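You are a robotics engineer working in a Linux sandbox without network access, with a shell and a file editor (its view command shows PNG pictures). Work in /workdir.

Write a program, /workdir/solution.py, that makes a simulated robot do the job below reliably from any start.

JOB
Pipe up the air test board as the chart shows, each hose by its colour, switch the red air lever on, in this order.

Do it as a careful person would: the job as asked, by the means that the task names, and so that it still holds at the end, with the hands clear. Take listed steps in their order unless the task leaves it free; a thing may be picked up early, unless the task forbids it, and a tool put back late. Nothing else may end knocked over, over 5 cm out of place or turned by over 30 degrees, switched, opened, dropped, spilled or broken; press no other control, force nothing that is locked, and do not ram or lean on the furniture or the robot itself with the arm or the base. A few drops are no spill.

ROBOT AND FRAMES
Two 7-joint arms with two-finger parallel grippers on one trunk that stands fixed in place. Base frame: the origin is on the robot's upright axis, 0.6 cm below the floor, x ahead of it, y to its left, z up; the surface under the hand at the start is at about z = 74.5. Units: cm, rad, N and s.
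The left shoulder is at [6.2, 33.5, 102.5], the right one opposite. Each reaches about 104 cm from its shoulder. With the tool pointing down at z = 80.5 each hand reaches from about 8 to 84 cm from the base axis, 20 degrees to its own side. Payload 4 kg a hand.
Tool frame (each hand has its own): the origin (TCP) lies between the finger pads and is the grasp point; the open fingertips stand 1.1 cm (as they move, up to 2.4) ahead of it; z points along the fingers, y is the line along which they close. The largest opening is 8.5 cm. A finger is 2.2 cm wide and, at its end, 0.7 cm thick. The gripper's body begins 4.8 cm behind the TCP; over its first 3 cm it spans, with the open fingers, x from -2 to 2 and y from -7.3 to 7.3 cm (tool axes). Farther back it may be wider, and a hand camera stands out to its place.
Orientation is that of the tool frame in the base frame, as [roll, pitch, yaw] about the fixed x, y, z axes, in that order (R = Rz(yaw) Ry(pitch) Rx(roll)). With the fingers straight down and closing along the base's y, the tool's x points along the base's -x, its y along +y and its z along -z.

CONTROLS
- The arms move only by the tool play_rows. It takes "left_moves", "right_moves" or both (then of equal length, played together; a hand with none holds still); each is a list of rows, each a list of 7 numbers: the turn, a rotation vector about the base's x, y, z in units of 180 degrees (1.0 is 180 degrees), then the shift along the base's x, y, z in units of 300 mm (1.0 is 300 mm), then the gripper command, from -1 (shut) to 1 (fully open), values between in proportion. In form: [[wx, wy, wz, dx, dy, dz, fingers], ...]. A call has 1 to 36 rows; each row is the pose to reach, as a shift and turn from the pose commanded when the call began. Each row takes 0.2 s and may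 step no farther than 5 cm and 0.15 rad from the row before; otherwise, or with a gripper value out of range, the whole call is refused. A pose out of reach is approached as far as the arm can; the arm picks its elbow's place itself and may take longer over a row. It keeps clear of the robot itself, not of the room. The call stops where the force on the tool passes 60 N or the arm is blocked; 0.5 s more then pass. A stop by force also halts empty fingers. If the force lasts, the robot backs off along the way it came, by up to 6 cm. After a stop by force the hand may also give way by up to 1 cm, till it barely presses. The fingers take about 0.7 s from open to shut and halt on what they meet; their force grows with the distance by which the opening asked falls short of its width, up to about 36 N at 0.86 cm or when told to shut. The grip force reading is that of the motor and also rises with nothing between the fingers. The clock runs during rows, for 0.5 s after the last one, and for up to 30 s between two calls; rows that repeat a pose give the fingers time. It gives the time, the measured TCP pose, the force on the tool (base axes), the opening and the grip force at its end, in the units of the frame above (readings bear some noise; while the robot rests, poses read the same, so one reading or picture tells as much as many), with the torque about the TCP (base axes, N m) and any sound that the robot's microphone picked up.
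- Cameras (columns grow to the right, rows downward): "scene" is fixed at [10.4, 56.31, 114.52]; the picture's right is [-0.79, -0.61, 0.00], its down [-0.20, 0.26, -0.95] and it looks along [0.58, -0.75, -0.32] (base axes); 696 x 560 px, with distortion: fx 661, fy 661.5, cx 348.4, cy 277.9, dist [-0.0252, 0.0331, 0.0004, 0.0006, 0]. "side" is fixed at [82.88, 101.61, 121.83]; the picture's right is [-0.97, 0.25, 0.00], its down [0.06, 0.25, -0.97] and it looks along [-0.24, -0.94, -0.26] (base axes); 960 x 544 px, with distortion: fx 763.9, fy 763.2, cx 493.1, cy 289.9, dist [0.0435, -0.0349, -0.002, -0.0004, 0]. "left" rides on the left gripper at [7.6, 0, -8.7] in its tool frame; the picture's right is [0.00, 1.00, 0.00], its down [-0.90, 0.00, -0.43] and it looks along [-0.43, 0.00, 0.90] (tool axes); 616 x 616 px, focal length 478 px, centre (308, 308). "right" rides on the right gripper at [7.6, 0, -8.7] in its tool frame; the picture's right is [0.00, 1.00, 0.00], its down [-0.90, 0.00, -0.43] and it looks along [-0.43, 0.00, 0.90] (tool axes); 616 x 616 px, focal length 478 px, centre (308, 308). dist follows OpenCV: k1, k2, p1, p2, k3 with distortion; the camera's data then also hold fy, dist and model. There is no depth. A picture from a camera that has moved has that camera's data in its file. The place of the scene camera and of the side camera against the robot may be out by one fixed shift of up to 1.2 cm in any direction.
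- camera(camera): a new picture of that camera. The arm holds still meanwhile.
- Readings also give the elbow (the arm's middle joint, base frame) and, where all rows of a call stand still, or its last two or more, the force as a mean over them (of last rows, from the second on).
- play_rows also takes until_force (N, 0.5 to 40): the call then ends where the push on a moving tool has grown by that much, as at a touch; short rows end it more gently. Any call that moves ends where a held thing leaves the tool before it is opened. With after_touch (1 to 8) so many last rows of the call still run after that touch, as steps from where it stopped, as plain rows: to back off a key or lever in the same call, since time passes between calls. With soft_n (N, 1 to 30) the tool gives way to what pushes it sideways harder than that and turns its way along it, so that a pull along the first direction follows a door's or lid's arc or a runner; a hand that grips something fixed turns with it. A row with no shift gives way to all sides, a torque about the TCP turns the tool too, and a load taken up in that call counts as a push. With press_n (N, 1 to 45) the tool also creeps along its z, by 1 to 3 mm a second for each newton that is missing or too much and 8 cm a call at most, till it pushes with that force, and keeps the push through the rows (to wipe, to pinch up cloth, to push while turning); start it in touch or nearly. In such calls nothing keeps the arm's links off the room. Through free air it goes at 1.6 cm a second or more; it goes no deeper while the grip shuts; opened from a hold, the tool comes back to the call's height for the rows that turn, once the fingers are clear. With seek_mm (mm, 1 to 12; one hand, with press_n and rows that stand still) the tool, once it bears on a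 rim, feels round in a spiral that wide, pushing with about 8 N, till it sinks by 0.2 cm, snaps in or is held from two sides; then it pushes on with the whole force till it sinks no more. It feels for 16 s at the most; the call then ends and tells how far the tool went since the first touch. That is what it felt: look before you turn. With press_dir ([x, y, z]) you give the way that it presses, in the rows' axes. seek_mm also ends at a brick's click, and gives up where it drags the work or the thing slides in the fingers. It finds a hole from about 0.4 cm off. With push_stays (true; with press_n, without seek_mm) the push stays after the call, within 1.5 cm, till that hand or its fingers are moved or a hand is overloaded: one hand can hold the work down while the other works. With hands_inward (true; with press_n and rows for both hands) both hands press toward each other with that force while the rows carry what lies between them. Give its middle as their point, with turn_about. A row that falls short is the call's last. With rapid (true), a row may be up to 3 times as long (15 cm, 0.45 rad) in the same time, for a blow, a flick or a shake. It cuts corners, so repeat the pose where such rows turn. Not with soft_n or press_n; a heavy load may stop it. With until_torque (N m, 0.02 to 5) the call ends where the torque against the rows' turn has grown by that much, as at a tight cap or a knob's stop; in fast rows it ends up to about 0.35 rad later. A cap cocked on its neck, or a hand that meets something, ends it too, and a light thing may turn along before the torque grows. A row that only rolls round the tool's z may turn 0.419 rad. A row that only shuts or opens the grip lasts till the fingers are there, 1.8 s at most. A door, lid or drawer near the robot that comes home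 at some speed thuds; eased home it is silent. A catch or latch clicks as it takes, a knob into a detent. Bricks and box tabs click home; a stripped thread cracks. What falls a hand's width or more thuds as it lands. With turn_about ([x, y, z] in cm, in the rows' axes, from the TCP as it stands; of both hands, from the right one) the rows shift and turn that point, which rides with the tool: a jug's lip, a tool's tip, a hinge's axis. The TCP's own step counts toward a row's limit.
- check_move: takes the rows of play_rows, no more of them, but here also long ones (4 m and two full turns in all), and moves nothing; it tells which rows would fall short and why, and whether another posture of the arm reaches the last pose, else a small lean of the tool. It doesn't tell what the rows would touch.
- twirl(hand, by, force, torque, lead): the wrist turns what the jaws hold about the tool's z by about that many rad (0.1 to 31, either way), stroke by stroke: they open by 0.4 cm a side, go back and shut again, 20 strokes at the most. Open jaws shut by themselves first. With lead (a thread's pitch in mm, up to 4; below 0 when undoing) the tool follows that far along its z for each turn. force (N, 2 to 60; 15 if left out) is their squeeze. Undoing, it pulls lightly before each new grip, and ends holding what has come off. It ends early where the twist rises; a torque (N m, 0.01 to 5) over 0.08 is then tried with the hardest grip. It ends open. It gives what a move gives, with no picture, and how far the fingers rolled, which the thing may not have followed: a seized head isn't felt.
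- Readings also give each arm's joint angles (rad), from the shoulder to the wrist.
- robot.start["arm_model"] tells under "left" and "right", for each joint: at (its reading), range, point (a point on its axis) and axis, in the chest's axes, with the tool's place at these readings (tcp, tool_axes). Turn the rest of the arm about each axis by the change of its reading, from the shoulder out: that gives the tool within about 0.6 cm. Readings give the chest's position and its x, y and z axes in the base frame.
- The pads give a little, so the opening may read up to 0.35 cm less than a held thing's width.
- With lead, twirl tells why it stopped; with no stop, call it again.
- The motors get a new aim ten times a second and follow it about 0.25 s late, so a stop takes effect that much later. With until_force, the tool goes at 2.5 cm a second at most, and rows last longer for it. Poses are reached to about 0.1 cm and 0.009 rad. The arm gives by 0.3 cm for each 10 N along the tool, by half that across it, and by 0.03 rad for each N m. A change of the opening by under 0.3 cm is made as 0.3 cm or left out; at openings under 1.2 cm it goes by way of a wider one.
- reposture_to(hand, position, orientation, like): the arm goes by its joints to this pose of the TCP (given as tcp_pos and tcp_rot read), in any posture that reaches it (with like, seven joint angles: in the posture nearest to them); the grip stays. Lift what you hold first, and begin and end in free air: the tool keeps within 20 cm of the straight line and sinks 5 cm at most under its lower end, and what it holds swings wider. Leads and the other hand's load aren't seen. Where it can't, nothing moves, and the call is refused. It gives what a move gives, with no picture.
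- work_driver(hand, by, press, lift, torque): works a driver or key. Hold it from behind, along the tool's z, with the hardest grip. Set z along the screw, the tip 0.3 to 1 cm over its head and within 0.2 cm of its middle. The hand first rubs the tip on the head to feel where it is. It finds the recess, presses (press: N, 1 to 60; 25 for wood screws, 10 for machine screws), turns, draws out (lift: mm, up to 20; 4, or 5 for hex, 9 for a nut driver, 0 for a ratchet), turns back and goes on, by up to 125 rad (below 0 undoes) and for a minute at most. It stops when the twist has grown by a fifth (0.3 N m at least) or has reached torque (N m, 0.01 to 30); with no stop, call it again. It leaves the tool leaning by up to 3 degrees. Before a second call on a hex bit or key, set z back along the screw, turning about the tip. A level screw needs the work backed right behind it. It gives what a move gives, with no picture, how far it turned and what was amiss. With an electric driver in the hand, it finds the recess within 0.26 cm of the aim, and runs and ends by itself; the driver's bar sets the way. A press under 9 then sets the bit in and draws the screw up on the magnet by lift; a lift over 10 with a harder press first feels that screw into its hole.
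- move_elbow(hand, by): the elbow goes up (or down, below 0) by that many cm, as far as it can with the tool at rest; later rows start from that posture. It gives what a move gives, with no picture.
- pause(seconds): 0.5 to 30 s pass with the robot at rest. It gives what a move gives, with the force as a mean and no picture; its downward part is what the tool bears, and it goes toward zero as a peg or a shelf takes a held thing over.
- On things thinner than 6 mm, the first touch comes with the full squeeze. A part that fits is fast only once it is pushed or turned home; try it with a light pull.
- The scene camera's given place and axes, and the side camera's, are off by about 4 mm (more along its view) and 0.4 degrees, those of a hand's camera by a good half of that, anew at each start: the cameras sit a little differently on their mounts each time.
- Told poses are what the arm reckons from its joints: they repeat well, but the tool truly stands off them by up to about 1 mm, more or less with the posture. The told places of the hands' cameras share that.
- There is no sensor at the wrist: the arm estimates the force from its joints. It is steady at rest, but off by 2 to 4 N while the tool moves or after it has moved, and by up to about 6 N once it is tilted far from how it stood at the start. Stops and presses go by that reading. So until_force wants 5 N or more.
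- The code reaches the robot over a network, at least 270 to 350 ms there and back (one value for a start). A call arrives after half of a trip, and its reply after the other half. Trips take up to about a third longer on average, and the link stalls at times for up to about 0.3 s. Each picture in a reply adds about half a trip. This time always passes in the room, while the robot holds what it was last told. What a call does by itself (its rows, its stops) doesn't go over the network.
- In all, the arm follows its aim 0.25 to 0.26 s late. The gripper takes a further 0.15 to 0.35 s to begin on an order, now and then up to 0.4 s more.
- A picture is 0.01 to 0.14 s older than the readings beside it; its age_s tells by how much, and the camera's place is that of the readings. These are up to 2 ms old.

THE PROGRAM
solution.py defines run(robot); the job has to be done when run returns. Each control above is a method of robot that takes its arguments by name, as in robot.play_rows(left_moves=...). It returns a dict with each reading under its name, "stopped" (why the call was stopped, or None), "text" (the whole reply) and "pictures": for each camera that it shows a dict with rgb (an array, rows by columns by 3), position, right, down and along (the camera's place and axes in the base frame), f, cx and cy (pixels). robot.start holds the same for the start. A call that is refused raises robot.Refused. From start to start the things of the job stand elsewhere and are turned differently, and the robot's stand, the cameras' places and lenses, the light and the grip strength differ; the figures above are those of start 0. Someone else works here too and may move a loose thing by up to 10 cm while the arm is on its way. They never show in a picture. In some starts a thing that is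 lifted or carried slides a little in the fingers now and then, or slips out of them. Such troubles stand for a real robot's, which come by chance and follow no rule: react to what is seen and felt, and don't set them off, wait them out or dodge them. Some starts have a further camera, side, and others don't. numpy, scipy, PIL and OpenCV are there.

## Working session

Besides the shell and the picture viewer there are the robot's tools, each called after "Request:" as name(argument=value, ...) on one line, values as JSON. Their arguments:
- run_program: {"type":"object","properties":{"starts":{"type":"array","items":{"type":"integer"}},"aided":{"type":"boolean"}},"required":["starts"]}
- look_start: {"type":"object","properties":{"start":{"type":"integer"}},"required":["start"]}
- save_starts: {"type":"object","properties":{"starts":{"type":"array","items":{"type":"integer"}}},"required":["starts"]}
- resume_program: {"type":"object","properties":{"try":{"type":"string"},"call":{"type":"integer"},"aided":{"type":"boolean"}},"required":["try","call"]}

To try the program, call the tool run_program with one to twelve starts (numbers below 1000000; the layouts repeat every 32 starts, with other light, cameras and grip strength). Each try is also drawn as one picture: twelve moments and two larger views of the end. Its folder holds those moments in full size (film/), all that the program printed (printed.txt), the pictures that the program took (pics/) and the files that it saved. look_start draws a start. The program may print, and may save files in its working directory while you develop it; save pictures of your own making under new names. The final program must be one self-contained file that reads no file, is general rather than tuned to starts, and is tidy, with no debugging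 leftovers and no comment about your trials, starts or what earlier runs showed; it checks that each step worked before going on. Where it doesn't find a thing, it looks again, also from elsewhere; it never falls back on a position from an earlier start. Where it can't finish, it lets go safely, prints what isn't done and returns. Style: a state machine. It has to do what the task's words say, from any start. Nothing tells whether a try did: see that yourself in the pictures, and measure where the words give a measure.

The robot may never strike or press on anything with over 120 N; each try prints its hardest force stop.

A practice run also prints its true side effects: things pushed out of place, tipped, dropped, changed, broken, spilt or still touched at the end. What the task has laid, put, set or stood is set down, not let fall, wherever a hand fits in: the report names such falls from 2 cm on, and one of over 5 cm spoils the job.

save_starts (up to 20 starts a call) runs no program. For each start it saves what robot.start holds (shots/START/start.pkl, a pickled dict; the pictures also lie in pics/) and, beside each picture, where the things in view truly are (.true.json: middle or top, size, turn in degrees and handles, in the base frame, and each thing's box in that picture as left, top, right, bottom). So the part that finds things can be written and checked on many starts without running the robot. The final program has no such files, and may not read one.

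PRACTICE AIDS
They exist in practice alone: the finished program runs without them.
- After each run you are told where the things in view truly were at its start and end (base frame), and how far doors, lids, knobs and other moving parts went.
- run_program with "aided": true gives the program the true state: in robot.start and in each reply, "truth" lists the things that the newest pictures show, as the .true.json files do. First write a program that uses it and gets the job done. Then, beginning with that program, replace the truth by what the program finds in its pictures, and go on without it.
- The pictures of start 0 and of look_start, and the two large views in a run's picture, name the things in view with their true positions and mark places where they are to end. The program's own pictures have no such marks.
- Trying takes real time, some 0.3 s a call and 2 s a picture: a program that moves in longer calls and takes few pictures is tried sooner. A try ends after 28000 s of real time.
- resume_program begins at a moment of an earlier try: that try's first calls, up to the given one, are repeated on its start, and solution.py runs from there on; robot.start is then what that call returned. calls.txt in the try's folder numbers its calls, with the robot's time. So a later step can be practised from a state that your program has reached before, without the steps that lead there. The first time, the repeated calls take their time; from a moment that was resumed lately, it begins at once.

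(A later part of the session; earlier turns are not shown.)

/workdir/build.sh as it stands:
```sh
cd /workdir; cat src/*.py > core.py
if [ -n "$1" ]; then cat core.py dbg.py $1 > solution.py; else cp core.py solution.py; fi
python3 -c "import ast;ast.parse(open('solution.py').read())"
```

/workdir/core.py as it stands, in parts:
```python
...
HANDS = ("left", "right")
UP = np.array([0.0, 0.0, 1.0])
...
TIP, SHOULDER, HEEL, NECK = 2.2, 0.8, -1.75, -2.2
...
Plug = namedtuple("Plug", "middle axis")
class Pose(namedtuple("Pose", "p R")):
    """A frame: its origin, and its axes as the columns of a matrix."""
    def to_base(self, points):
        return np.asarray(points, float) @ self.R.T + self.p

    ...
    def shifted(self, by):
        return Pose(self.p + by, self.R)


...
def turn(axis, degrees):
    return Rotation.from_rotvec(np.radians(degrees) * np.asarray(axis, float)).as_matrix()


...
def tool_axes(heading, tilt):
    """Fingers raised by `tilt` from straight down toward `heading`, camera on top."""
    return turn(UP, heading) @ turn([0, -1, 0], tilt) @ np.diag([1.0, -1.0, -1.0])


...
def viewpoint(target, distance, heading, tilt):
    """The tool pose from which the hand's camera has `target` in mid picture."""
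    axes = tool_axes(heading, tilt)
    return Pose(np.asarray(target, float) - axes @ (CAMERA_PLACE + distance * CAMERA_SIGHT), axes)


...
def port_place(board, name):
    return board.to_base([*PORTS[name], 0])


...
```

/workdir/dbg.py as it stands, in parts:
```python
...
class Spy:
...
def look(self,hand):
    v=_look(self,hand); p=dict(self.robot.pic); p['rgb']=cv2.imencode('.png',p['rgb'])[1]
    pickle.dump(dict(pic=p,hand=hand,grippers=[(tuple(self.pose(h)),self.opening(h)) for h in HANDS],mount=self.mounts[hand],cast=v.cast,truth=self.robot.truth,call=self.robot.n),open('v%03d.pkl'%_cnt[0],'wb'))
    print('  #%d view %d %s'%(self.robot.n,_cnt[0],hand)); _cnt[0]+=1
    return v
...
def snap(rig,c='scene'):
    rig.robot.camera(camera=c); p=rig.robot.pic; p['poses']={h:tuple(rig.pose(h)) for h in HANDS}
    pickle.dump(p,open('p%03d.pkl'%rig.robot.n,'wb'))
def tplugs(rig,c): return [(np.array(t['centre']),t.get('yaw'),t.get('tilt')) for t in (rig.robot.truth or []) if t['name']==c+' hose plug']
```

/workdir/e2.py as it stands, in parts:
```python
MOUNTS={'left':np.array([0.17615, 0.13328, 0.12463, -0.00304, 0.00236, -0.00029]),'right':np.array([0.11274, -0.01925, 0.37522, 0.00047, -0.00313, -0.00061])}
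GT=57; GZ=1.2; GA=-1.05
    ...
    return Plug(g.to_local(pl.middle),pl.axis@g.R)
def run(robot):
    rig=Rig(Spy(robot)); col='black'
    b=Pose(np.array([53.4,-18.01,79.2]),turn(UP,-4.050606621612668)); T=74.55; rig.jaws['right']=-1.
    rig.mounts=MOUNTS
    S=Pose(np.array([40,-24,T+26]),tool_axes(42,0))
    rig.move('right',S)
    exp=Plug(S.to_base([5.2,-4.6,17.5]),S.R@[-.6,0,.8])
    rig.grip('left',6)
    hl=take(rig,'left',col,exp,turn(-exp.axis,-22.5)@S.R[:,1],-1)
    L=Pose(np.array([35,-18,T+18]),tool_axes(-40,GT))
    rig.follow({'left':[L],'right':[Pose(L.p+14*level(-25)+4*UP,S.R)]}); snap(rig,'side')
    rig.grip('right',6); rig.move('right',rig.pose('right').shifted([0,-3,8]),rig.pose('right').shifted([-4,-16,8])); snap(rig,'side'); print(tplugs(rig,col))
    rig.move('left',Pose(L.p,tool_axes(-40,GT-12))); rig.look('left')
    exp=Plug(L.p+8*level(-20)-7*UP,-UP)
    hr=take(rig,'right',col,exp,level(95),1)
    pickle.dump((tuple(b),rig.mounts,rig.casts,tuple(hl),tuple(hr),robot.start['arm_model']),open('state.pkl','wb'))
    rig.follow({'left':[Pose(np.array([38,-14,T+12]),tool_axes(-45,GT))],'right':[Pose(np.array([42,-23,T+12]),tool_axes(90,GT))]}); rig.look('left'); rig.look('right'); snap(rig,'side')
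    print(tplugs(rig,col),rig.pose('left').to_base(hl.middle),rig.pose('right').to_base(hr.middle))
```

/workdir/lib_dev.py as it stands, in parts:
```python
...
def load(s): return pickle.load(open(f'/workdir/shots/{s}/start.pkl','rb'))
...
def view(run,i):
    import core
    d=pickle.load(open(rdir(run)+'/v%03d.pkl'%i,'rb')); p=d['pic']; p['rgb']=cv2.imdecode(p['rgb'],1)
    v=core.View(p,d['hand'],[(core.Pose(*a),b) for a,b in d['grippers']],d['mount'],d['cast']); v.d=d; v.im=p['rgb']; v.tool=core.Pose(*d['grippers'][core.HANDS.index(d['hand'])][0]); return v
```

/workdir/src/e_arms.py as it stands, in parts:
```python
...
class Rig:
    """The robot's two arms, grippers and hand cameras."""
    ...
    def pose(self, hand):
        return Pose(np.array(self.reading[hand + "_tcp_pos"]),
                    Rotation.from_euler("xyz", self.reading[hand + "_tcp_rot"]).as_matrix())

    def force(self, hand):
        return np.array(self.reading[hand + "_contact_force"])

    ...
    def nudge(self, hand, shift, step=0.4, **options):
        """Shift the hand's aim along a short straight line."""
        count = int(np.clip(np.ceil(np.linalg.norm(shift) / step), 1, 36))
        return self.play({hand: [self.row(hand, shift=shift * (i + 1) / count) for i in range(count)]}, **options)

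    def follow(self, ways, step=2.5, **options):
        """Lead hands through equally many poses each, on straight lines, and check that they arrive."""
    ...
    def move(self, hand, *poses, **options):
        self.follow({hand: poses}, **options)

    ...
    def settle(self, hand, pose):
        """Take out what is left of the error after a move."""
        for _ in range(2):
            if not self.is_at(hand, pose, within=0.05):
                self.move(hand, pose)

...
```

View /workdir/v/a.png

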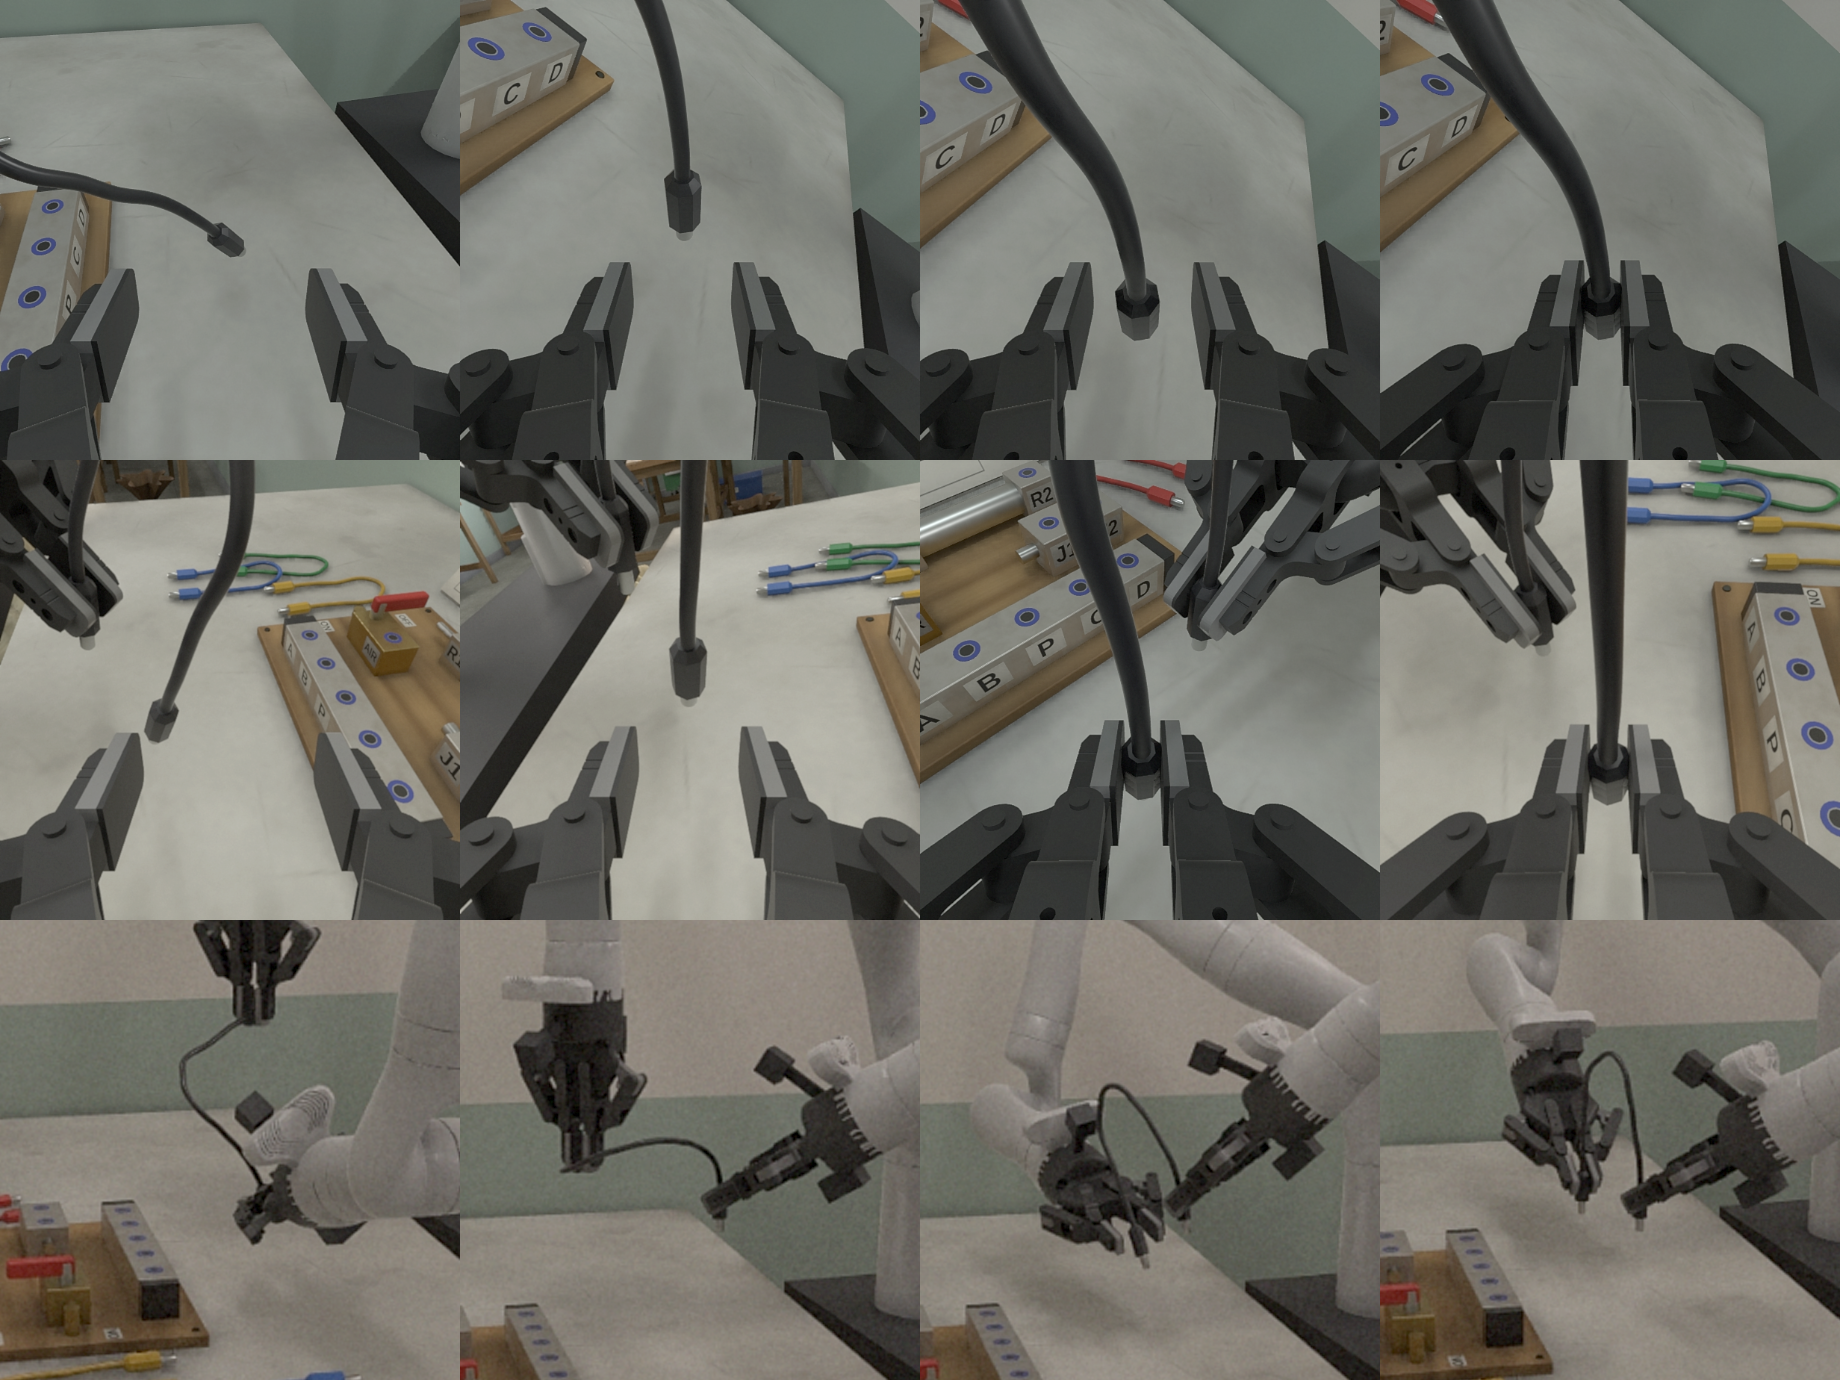

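```bash
cd /workdir; tail -2 runs/008*/calls.txt
python3 - <<'E'
import pickle,numpy as np
b,m,c,hl,hr,_=pickle.load(open('runs/008_start0/state.pkl','rb'))
s=open('e2.py').read(); s=s[:s.index('def run(')]
s+='''
HELD={'left':Plug(np.array(%s),np.array(%s)),'right':Plug(np.array(%s),np.array(%s))}
B=Pose(np.array(%s),np.array(%s))
def over(hand,pt,hd):
    R=tool_axes(hd,GT); h=HELD[hand]
    return Pose(pt-R@(h.middle+TIP*h.axis),R)
def tip(rig,hand,port):
    h=HELD[hand]; print('     tip',rig.pose(hand).to_base(h.middle+TIP*h.axis)-port_place(B,port),rig.reading[hand+'_wrist_torque'],min(tplugs(rig,'black'),key=lambda t:np.linalg.norm(t[0]-rig.pose(hand).p),default=None))
def run(robot):
    rig=Rig(Spy(robot)); rig.jaws={h:-1. for h in HANDS}; rig.mounts=MOUNTS
    G={'left':over('left',port_place(B,'D'),-25),'right':over('right',port_place(B,'J2'),70)}
    rig.follow({h:[G[h].shifted([-6,0,5]),G[h].shifted([0,0,3])] for h in HANDS})
    hand,port='left','D'
    for off in ([0,0,0],[.15,0,0],[.3,0,0],[-.15,0,0],[-.3,0,0],[0,.15,0],[0,.3,0],[0,-.15,0],[0,-.3,0]):
        print('OFF',off)
        p=G[hand].shifted(np.array(off)+[0,0,.4]); rig.move(hand,rig.pose(hand).shifted(1.2*UP),p,step=.5); tip(rig,hand,port)
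        rig.nudge(hand,-1.2*UP,step=.1,until_force=7); tip(rig,hand,port)
    for hand,port in (('left','D'),('right','J2')):
        print('INSERT')
        p=G[hand].shifted([0,0,.4]); rig.move(hand,rig.pose(hand).shifted(1.2*UP),p,step=.5); rig.settle(hand,p); rig.look(hand)
        rig.nudge(hand,-1.0*UP,step=.1,until_force=10); tip(rig,hand,port)
        for i in range(12):
            rig.nudge(hand,-.2*UP,step=.1); tip(rig,hand,port)
            if rig.force(hand)[2]>45: break
        rig.look(hand)
        for i in range(10):
            rig.nudge(hand,.3*UP,step=.1); tip(rig,hand,port)
            if rig.force(hand)[2]<-3: break
    snap(rig,'side'); snap(rig,'scene')
'''%tuple(np.round(x,4).tolist() for x in(*hl,*hr,*b))
open('e3.py','w').write(s)
E
sh build.sh e3.py
```

```text
71 155.6 s camera
72 156.1 s camera
```

Request:
resume_program(try="008_start0", call=69, aided=true)

```text
start 0: the program ran to its end; ended at 266 s after 68 calls; force stops 0; side effects: ab black hose a is still touched; ab black hose b is still touched; picture: runs/009_start0/film.png
truly, at the start (base frame, cm): yellow hose middle [66.0, 4.0, 75.0]; yellow hose plug middle [57.0, 6.8, 75.2], turned -90.0 degrees; yellow hose plug middle [57.0, 1.2, 75.2], turned -90.0 degrees; blue hose middle [53.2, 11.3, 75.2]; blue hose plug middle [44.6, 14.2, 75.2], turned -96.0 degrees; blue hose plug middle [44.0, 8.7, 75.2], turned -96.0 degrees; green hose middle [61.4, 13.7, 75.0]; green hose plug middle [53.5, 18.6, 75.2], turned -105.0 degrees; green hose plug middle [52.0, 13.2, 75.2], turned -105.0 degrees; red hose middle [70.4, -40.5, 75.0]; red hose plug middle [61.0, -39.8, 75.2], turned -77.0 degrees; red hose plug middle [62.3, -45.3, 75.2], turned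 -77.0 degrees; black hose middle [61.9, -56.1, 75.0]; black hose plug middle [55.0, -49.7, 75.2], turned -116.0 degrees; black hose plug middle [52.6, -54.7, 75.2], turned -116.0 degrees; red air lever middle [63.8, -8.2, 80.6], turned to 0.0 degrees (shut 0.0, open 90.0)
truly, at the end (base frame, cm): yellow hose middle [66.0, 4.0, 75.0]; yellow hose plug middle [57.0, 6.8, 75.2], turned -90.0 degrees; yellow hose plug middle [57.0, 1.2, 75.2], turned -90.0 degrees; blue hose middle [53.2, 11.3, 75.2]; blue hose plug middle [44.6, 14.2, 75.2], turned -96.0 degrees; blue hose plug middle [44.0, 8.7, 75.2], turned -96.0 degrees; green hose middle [61.4, 13.7, 75.0]; green hose plug middle [53.5, 18.6, 75.2], turned -105.0 degrees; green hose plug middle [52.0, 13.2, 75.2], turned -105.0 degrees; red hose middle [70.4, -40.5, 75.0]; red hose plug middle [61.0, -39.8, 75.2], turned -77.0 degrees; red hose plug middle [62.3, -45.3, 75.2], turned -77.0 degrees; black hose middle [57.0, -27.8, 88.8]; black hose plug middle [52.7, -26.8, 80.0], turned -41.0 degrees; black hose plug middle [60.5, -29.7, 80.0], turned -71.0 degrees; red air lever middle [63.8, -8.2, 80.6], turned to 0.0 degrees (shut 0.0, open 90.0)
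truly, parts that move: red air lever turns from 0 (shut) to 90 (open) degrees: 0 at the start, 0 to 0 on the way, 0 at the end
50 r [60.16, -30.68, 82.31] F [-7.1, -4.8, 26.6] op 1.48 q [-0.64  1.01 -0.29  1.63 -0.97  0.97  2.45] 
     tip [-0.11  0.01 -0.83] [-0.23, 0.41, 0.25] (array([ 60.5, -29.7,  80.4]), -71.0, 0)
  #55 play t251 r [60.14, -30.68, 82.29] F [-8.2, -5.2, 30.2] op 1.48 q [-0.64  1.01 -0.29  1.63 -0.98  0.96  2.46] 
     tip [-0.1   0.01 -0.84] [-0.24, 0.38, 0.26] (array([ 60.5, -29.7,  80.3]), -71.0, 0)
  #56 play t252 r [60.13, -30.68, 81.92] F [-8.4, -4.5, 26.5] op 1.48 q [-0.64  1.02 -0.3   1.63 -0.98  0.96  2.46] {'heard': 'snap'}
     tip [-0.11  0.01 -1.21] [-0.19, 0.25, 0.11] (array([ 60.5, -29.7,  80. ]), -71.0, 0)
  #57 play t253 r [60.14, -30.68, 81.89] F [-8.9, -5.2, 30.3] op 1.48 q [-0.64  1.02 -0.29  1.63 -0.98  0.96  2.46] 
     tip [-0.11  0.02 -1.24] [-0.18, 0.37, 0.12] (array([ 60.5, -29.7,  80. ]), -71.0, 0)
  #58 play t254 r [60.14, -30.68, 81.89] F [-9.8, -5.4, 33.9] op 1.48 q [-0.64  1.02 -0.3   1.63 -0.98  0.96  2.46] 
     tip [-0.11  0.02 -1.24] [-0.17, 0.37, 0.11] (array([ 60.5, -29.7,  80. ]), -71.0, 0)
  #59 view 3 right
  #60 play t256 r [60.14, -30.68, 81.89] F [-8.6, -5.1, 28.4] op 1.48 q [-0.64  1.02 -0.3   1.63 -0.98  0.96  2.46] 
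     tip [-0.11  0.02 -1.24] [-0.13, 0.25, 0.16] (array([ 60.5, -29.7,  80. ]), -71.0, 0)
  #61 play t258 r [60.14, -30.68, 81.89] F [-7.3, -4.6, 22.9] op 1.48 q [-0.64  1.02 -0.3   1.63 -0.98  0.96  2.46] 
     tip [-0.11  0.02 -1.24] [-0.08, 0.18, 0.16] (array([ 60.5, -29.7,  80. ]), -71.0, 0)
  #62 play t259 r [60.14, -30.68, 81.89] F [-6.2, -4.1, 17.5] op 1.48 q [-0.64  1.02 -0.3   1.63 -0.98  0.95  2.46] 
     tip [-0.11  0.02 -1.24] [-0.1, 0.12, 0.13] (array([ 60.5, -29.7,  80. ]), -71.0, 0)
  #63 play t260 r [60.14, -30.67, 81.89] F [-4.8, -3.5, 12.3] op 1.48 q [-0.64  1.01 -0.3   1.64 -0.98  0.95  2.46] 
     tip [-0.11  0.02 -1.25] [-0.1, 0.12, 0.1] (array([ 60.5, -29.7,  80. ]), -71.0, 0)
  #64 play t262 r [60.15, -30.66, 81.9] F [-3.5, -3.0, 7.0] op 1.48 q [-0.64  1.01 -0.3   1.64 -0.98  0.95  2.46] 
     tip [-0.11  0.02 -1.24] [-0.16, 0.06, 0.11] (array([ 60.5, -29.7,  80. ]), -71.0, 0)
  #65 play t263 r [60.16, -30.66, 81.9] F [-3.3, -1.8, 1.7] op 1.48 q [-0.64  1.01 -0.3   1.64 -0.97  0.95  2.45] 
     tip [-0.11  0.01 -1.24] [-0.19, 0.09, 0.08] (array([ 60.5, -29.7,  80. ]), -71.0, 1)
  #66 play t265 r [60.17, -30.64, 81.91] F [-3.2, -1.2, -5.1] op 1.48 q [-0.64  1.01 -0.29  1.64 -0.97  0.95  2.45] 
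     tip [-0.11  0.02 -1.24] [-0.26, 0.14, 0.09] (array([ 60.5, -29.7,  80. ]), -71.0, 1)
```

```bash
cd /workdir; sed -e 's/ q \[[^]]*\]//' -e 's/play t[0-9]* \(.\) \[[^]]*\]/\1/' -e 's/array//' runs/009*/printed.txt | tr -s ' ' | tr '\n' ' ' | sed 's/ #/\n#/g' | cut -c1-260
```

```text
#1 l F [0.2, -0.6, -0.2] op 1.45  
#1 r F [-2.1, -0.7, -1.2] op 1.48  OFF [0, 0, 0] 
#2 l F [0.9, -0.5, 0.1] op 1.45   tip [0.01 0.03 0.39] [0.11, 0.05, -0.08] (([ 52.8, -26.8, 81.7]), -39.0, 1) 
#3 l F [-1.9, 0.0, 6.2] op 1.45   tip [-0.03 0.01 -0.33] [0.36, 0.0, 0.34] (([ 52.7, -26.8, 80.9]), -39.0, 1) OFF [0.15, 0, 0] 
#4 l F [-0.7, -1.4, 0.6] op 1.45   tip [ 0.09 -0.03 0.02] [0.03, -0.17, 0.09] (([ 52.9, -26.8, 81.3]), -40.0, 1) 
#5 l F [-1.0, 0.2, 0.2] op 1.45 {'stopped': "stopped in row 8 (left hand): the force on the tool changed by as much as was asked; the commanded pose now lies on the row's line, as far along as the tool got", 'stopped in row 8 (left hand)': "the force on the to
#6 l F [-1.2, 0.4, 2.5] op 1.45   tip [ 0.42 -0.06 0.34] [0.13, 0.18, -0.14] (([ 53.2, -26.9, 81.6]), -39.0, 2) 
#7 l F [0.5, 0.5, 2.2] op 1.45 {'stopped': "stopped in row 11 (left hand): the force on the tool changed by as much as was asked; the commanded pose now lies on the row's line, as far along as the tool got", 'stopped in row 11 (left hand)': "the force on the t
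#8 l F [0.5, -0.1, 0.9] op 1.45   tip [-0.28 0.05 0.34] [0.21, 0.14, 0.11] (([ 52.5, -26.8, 81.6]), -40.0, 2) 
#9 l F [-0.2, -1.5, 4.4] op 1.45   tip [-0.06 -0.01 -0.33] [0.14, -0.17, 0.36] (([ 52.7, -26.8, 80.9]), -39.0, 2) OFF [-0.3, 0, 0] 
#10 l F [-0.2, -0.7, 3.2] op 1.45   tip [-0.44 0.07 0.09] [0.4, -0.14, 0.12] (([ 52.3, -26.7, 81.4]), -40.0, 2) 
#11 l F [-0.4, 0.3, 1.2] op 1.45 {'stopped': "stopped in row 8 (left hand): the force on the tool changed by as much as was asked; the commanded pose now lies on the row's line, as far along as the tool got", 'stopped in row 8 (left hand)': "the force on the t
#12 l F [-0.4, 0.7, -1.3] op 1.45   tip [-0.01 0.14 0.42] [-0.01, -0.21, -0.04] (([ 52.8, -26.7, 81.7]), -40.0, 2) 
#13 l F [-1.2, -2.4, 6.1] op 1.45   tip [-0.02 0.03 -0.35] [0.22, 0.05, 0.05] (([ 52.8, -26.8, 80.9]), -40.0, 1) OFF [0, 0.3, 0] 
#14 l F [-0.3, -0.7, 1.9] op 1.45   tip [-0. 0.36 0.1 ] [-0.07, -0.06, 0.0] (([ 52.8, -26.5, 81.4]), -40.0, 2) 
#15 l F [1.2, -0.8, 0.0] op 1.45 {'stopped': "stopped in row 8 (left hand): the force on the tool changed by as much as was asked; the commanded pose now lies on the row's line, as far along as the tool got", 'stopped in row 8 (left hand)': "the force on the t
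#16 l F [0.0, -1.4, -0.1] op 1.45   tip [-0.03 -0.15 0.34] [0.32, 0.04, 0.16] (([ 52.7, -26.9, 81.6]), -40.0, 2) 
#17 l F [0.2, 0.9, 1.1] op 1.45 {'stopped': "stopped in row 9 (left hand): the force on the tool changed by as much as was asked; the commanded pose now lies on the row's line, as far along as the tool got", 'stopped in row 9 (left hand)': "the force on the to
#18 l F [-2.0, -0.2, -0.7] op 1.45   tip [ 0.03 -0.37 0.44] [0.14, -0.18, 0.15] (([ 52.8, -27.2, 81.7]), -40.0, 2) 
#19 l F [0.2, -1.2, 2.1] op 1.45 {'stopped': "stopped in row 9 (left hand): the force on the tool changed by as much as was asked; the commanded pose now lies on the row's line, as far along as the tool got", 'stopped in row 9 (left hand)': "the force on the t
#20 l F [-1.2, 0.1, 0.0] op 1.45  
#21 view 0 left 
#22 l F [-0.7, 0.7, 3.3] op 1.45   tip [-0.01 0. -0.26] [0.03, -0.04, 0.0] (([ 52.7, -26.8, 81. ]), -40.0, 2) 
#23 l F [-1.7, 0.4, 6.8] op 1.45   tip [-0.04 0.01 -0.35] [0.18, 0.19, 0.21] (([ 52.7, -26.8, 80.9]), -40.0, 1) 
#24 l F [-2.5, 0.4, 8.3] op 1.45   tip [-0.03 0.01 -0.39] [0.26, 0.17, 0.23] (([ 52.7, -26.8, 80.9]), -40.0, 1) 
#25 l F [-1.4, 1.6, 7.1] op 1.45   tip [-0.04 0. -0.7 ] [0.27, 0.0, 0.1] (([ 52.7, -26.8, 80.6]), -40.0, 1) 
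#26 l F [-2.2, 2.5, 9.1] op 1.45   tip [-0.04 -0.01 -0.72] [0.29, 0.01, 0.13] (([ 52.7, -26.8, 80.5]), -40.0, 1) 
#27 l F [-2.8, 3.0, 11.5] op 1.45   tip [-0.03 0.01 -0.77] [0.38, -0.01, 0.14] (([ 52.7, -26.8, 80.5]), -40.0, 1) 
#28 l F [-3.4, 3.4, 12.6] op 1.45   tip [-0.03 0. -0.8 ] [0.39, -0.04, 0.16] (([ 52.7, -26.8, 80.5]), -40.0, 1) 
#29 l F [-4.3, 4.4, 15.1] op 1.45   tip [-0.01 0.02 -0.83] [0.41, -0.03, 0.19] (([ 52.7, -26.8, 80.4]), -40.0, 1) 
#30 l F [-5.0, 5.1, 16.6] op 1.45   tip [-0.01 0.01 -0.87] [0.43, -0.02, 0.18] (([ 52.7, -26.8, 80.4]), -40.0, 1) 
#31 l F [-5.5, 6.4, 18.5] op 1.45   tip [-0. -0.01 -0.92] [0.34, -0.02, 0.13] (([ 52.7, -26.8, 80.4]), -40.0, 1) 
#32 l F [-6.1, 8.5, 16.1] op 1.45 {'heard': 'snap'}  tip [-0.02 0.02 -1.3 ] [0.17, -0.13, -0.15] (([ 52.7, -26.8, 80. ]), -40.0, 1) 
#33 l F [-6.4, 8.7, 18.3] op 1.45   tip [-0.01 0.01 -1.3 ] [0.16, -0.06, -0.05] (([ 52.7, -26.8, 80. ]), -40.0, 1) 
#34 l F [-7.5, 10.0, 20.7] op 1.45   tip [-0.02 0.01 -1.3 ] [0.18, -0.05, -0.07] (([ 52.7, -26.8, 80. ]), -40.0, 1) 
#35 view 1 left 
#36 l F [-6.2, 8.6, 17.2] op 1.45   tip [-0.02 0.01 -1.3 ] [0.09, -0.14, -0.07] (([ 52.7, -26.8, 80. ]), -40.0, 1) 
#37 l F [-5.1, 7.0, 13.6] op 1.45   tip [-0.01 0.01 -1.3 ] [0.07, -0.19, -0.06] (([ 52.7, -26.8, 80. ]), -40.0, 1) 
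#38 l F [-3.6, 5.6, 10.1] op 1.45   tip [-0.02 0.02 -1.29] [0.03, -0.16, -0.08] (([ 52.7, -26.8, 80. ]), -40.0, 1) 
#39 l F [-2.4, 4.1, 6.6] op 1.45   tip [-0.02 0.01 -1.29] [0.0, -0.16, -0.1] (([ 52.7, -26.8, 80. ]), -41.0, 1) 
#40 l F [-1.2, 2.6, 3.0] op 1.45   tip [-0.02 0.02 -1.3 ] [-0.05, -0.17, -0.12] (([ 52.7, -26.8, 80. ]), -41.0, 2) 
#41 l F [0.3, 0.9, -4.4] op 1.45   tip [-0.02 0.02 -1.29] [-0.06, -0.12, -0.13] (([ 52.7, -26.8, 80. ]), -41.0, 2) INSERT 
#42 r F [-1.7, -1.8, 2.5] op 1.48  
#43 r F [-2.0, -1.3, 2.0] op 1.48  
#44 r F [-1.9, -2.2, 1.0] op 1.48  
#45 view 2 right 
#46 r F [-3.5, -3.8, 8.9] op 1.48   tip [-0.11 0.04 -0.23] [-0.13, 0.3, 0.31] (([ 60.5, -29.7, 81. ]), -71.0, 1) 
#47 r F [-4.3, -3.6, 11.2] op 1.48   tip [-0.08 0.02 -0.26] [-0.15, 0.3, 0.07] (([ 60.5, -29.7, 80.9]), -71.0, 0) 
#48 r F [-3.2, -3.0, 9.3] op 1.48   tip [-0.11 0.02 -0.57] [-0.29, 0.46, 0.2] (([ 60.5, -29.7, 80.6]), -71.0, 1) 
#49 r F [-4.1, -3.6, 13.4] op 1.48   tip [-0.11 0. -0.6 ] [-0.24, 0.49, 0.28] (([ 60.5, -29.7, 80.6]), -71.0, 0) 
#50 r F [-4.4, -3.8, 15.2] op 1.48   tip [-0.1 0.01 -0.64] [-0.29, 0.4, 0.2] (([ 60.5, -29.7, 80.5]), -71.0, 0) 
#51 r F [-5.3, -4.0, 18.9] op 1.48   tip [-0.1 0.01 -0.71] [-0.36, 0.39, 0.22] (([ 60.5, -29.7, 80.5]), -71.0, 0) 
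#52 r F [-5.9, -4.2, 21.4] op 1.48   tip [-0.11 0.02 -0.72] [-0.33, 0.43, 0.2] (([ 60.5, -29.7, 80.5]), -71.0, 0) 
#53 r F [-6.2, -4.5, 23.0] op 1.48   tip [-0.1 0.02 -0.83] [-0.27, 0.4, 0.27] (([ 60.5, -29.7, 80.4]), -71.0, 0) 
#54 r F [-7.1, -4.8, 26.6] op 1.48   tip [-0.11 0.01 -0.83] [-0.23, 0.41, 0.25] (([ 60.5, -29.7, 80.4]), -71.0, 0) 
#55 r F [-8.2, -5.2, 30.2] op 1.48   tip [-0.1 0.01 -0.84] [-0.24, 0.38, 0.26] (([ 60.5, -29.7, 80.3]), -71.0, 0) 
#56 r F [-8.4, -4.5, 26.5] op 1.48 {'heard': 'snap'}  tip [-0.11 0.01 -1.21] [-0.19, 0.25, 0.11] (([ 60.5, -29.7, 80. ]), -71.0, 0) 
#57 r F [-8.9, -5.2, 30.3] op 1.48   tip [-0.11 0.02 -1.24] [-0.18, 0.37, 0.12] (([ 60.5, -29.7, 80. ]), -71.0, 0) 
#58 r F [-9.8, -5.4, 33.9] op 1.48   tip [-0.11 0.02 -1.24] [-0.17, 0.37, 0.11] (([ 60.5, -29.7, 80. ]), -71.0, 0) 
#59 view 3 right 
#60 r F [-8.6, -5.1, 28.4] op 1.48   tip [-0.11 0.02 -1.24] [-0.13, 0.25, 0.16] (([ 60.5, -29.7, 80. ]), -71.0, 0) 
#61 r F [-7.3, -4.6, 22.9] op 1.48   tip [-0.11 0.02 -1.24] [-0.08, 0.18, 0.16] (([ 60.5, -29.7, 80. ]), -71.0, 0) 
#62 r F [-6.2, -4.1, 17.5] op 1.48   tip [-0.11 0.02 -1.24] [-0.1, 0.12, 0.13] (([ 60.5, -29.7, 80. ]), -71.0, 0) 
#63 r F [-4.8, -3.5, 12.3] op 1.48   tip [-0.11 0.02 -1.25] [-0.1, 0.12, 0.1] (([ 60.5, -29.7, 80. ]), -71.0, 0) 
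#64 r F [-3.5, -3.0, 7.0] op 1.48   tip [-0.11 0.02 -1.24] [-0.16, 0.06, 0.11] (([ 60.5, -29.7, 80. ]), -71.0, 0) 
#65 r F [-3.3, -1.8, 1.7] op 1.48   tip [-0.11 0.01 -1.24] [-0.19, 0.09, 0.08] (([ 60.5, -29.7, 80. ]), -71.0, 1) 
#66 r F [-3.2, -1.2, -5.1] op 1.48   tip [-0.11 0.02 -1.24] [-0.26, 0.14, 0.09] (([ 60.5, -29.7, 80. ]), -71.0, 1) 
```

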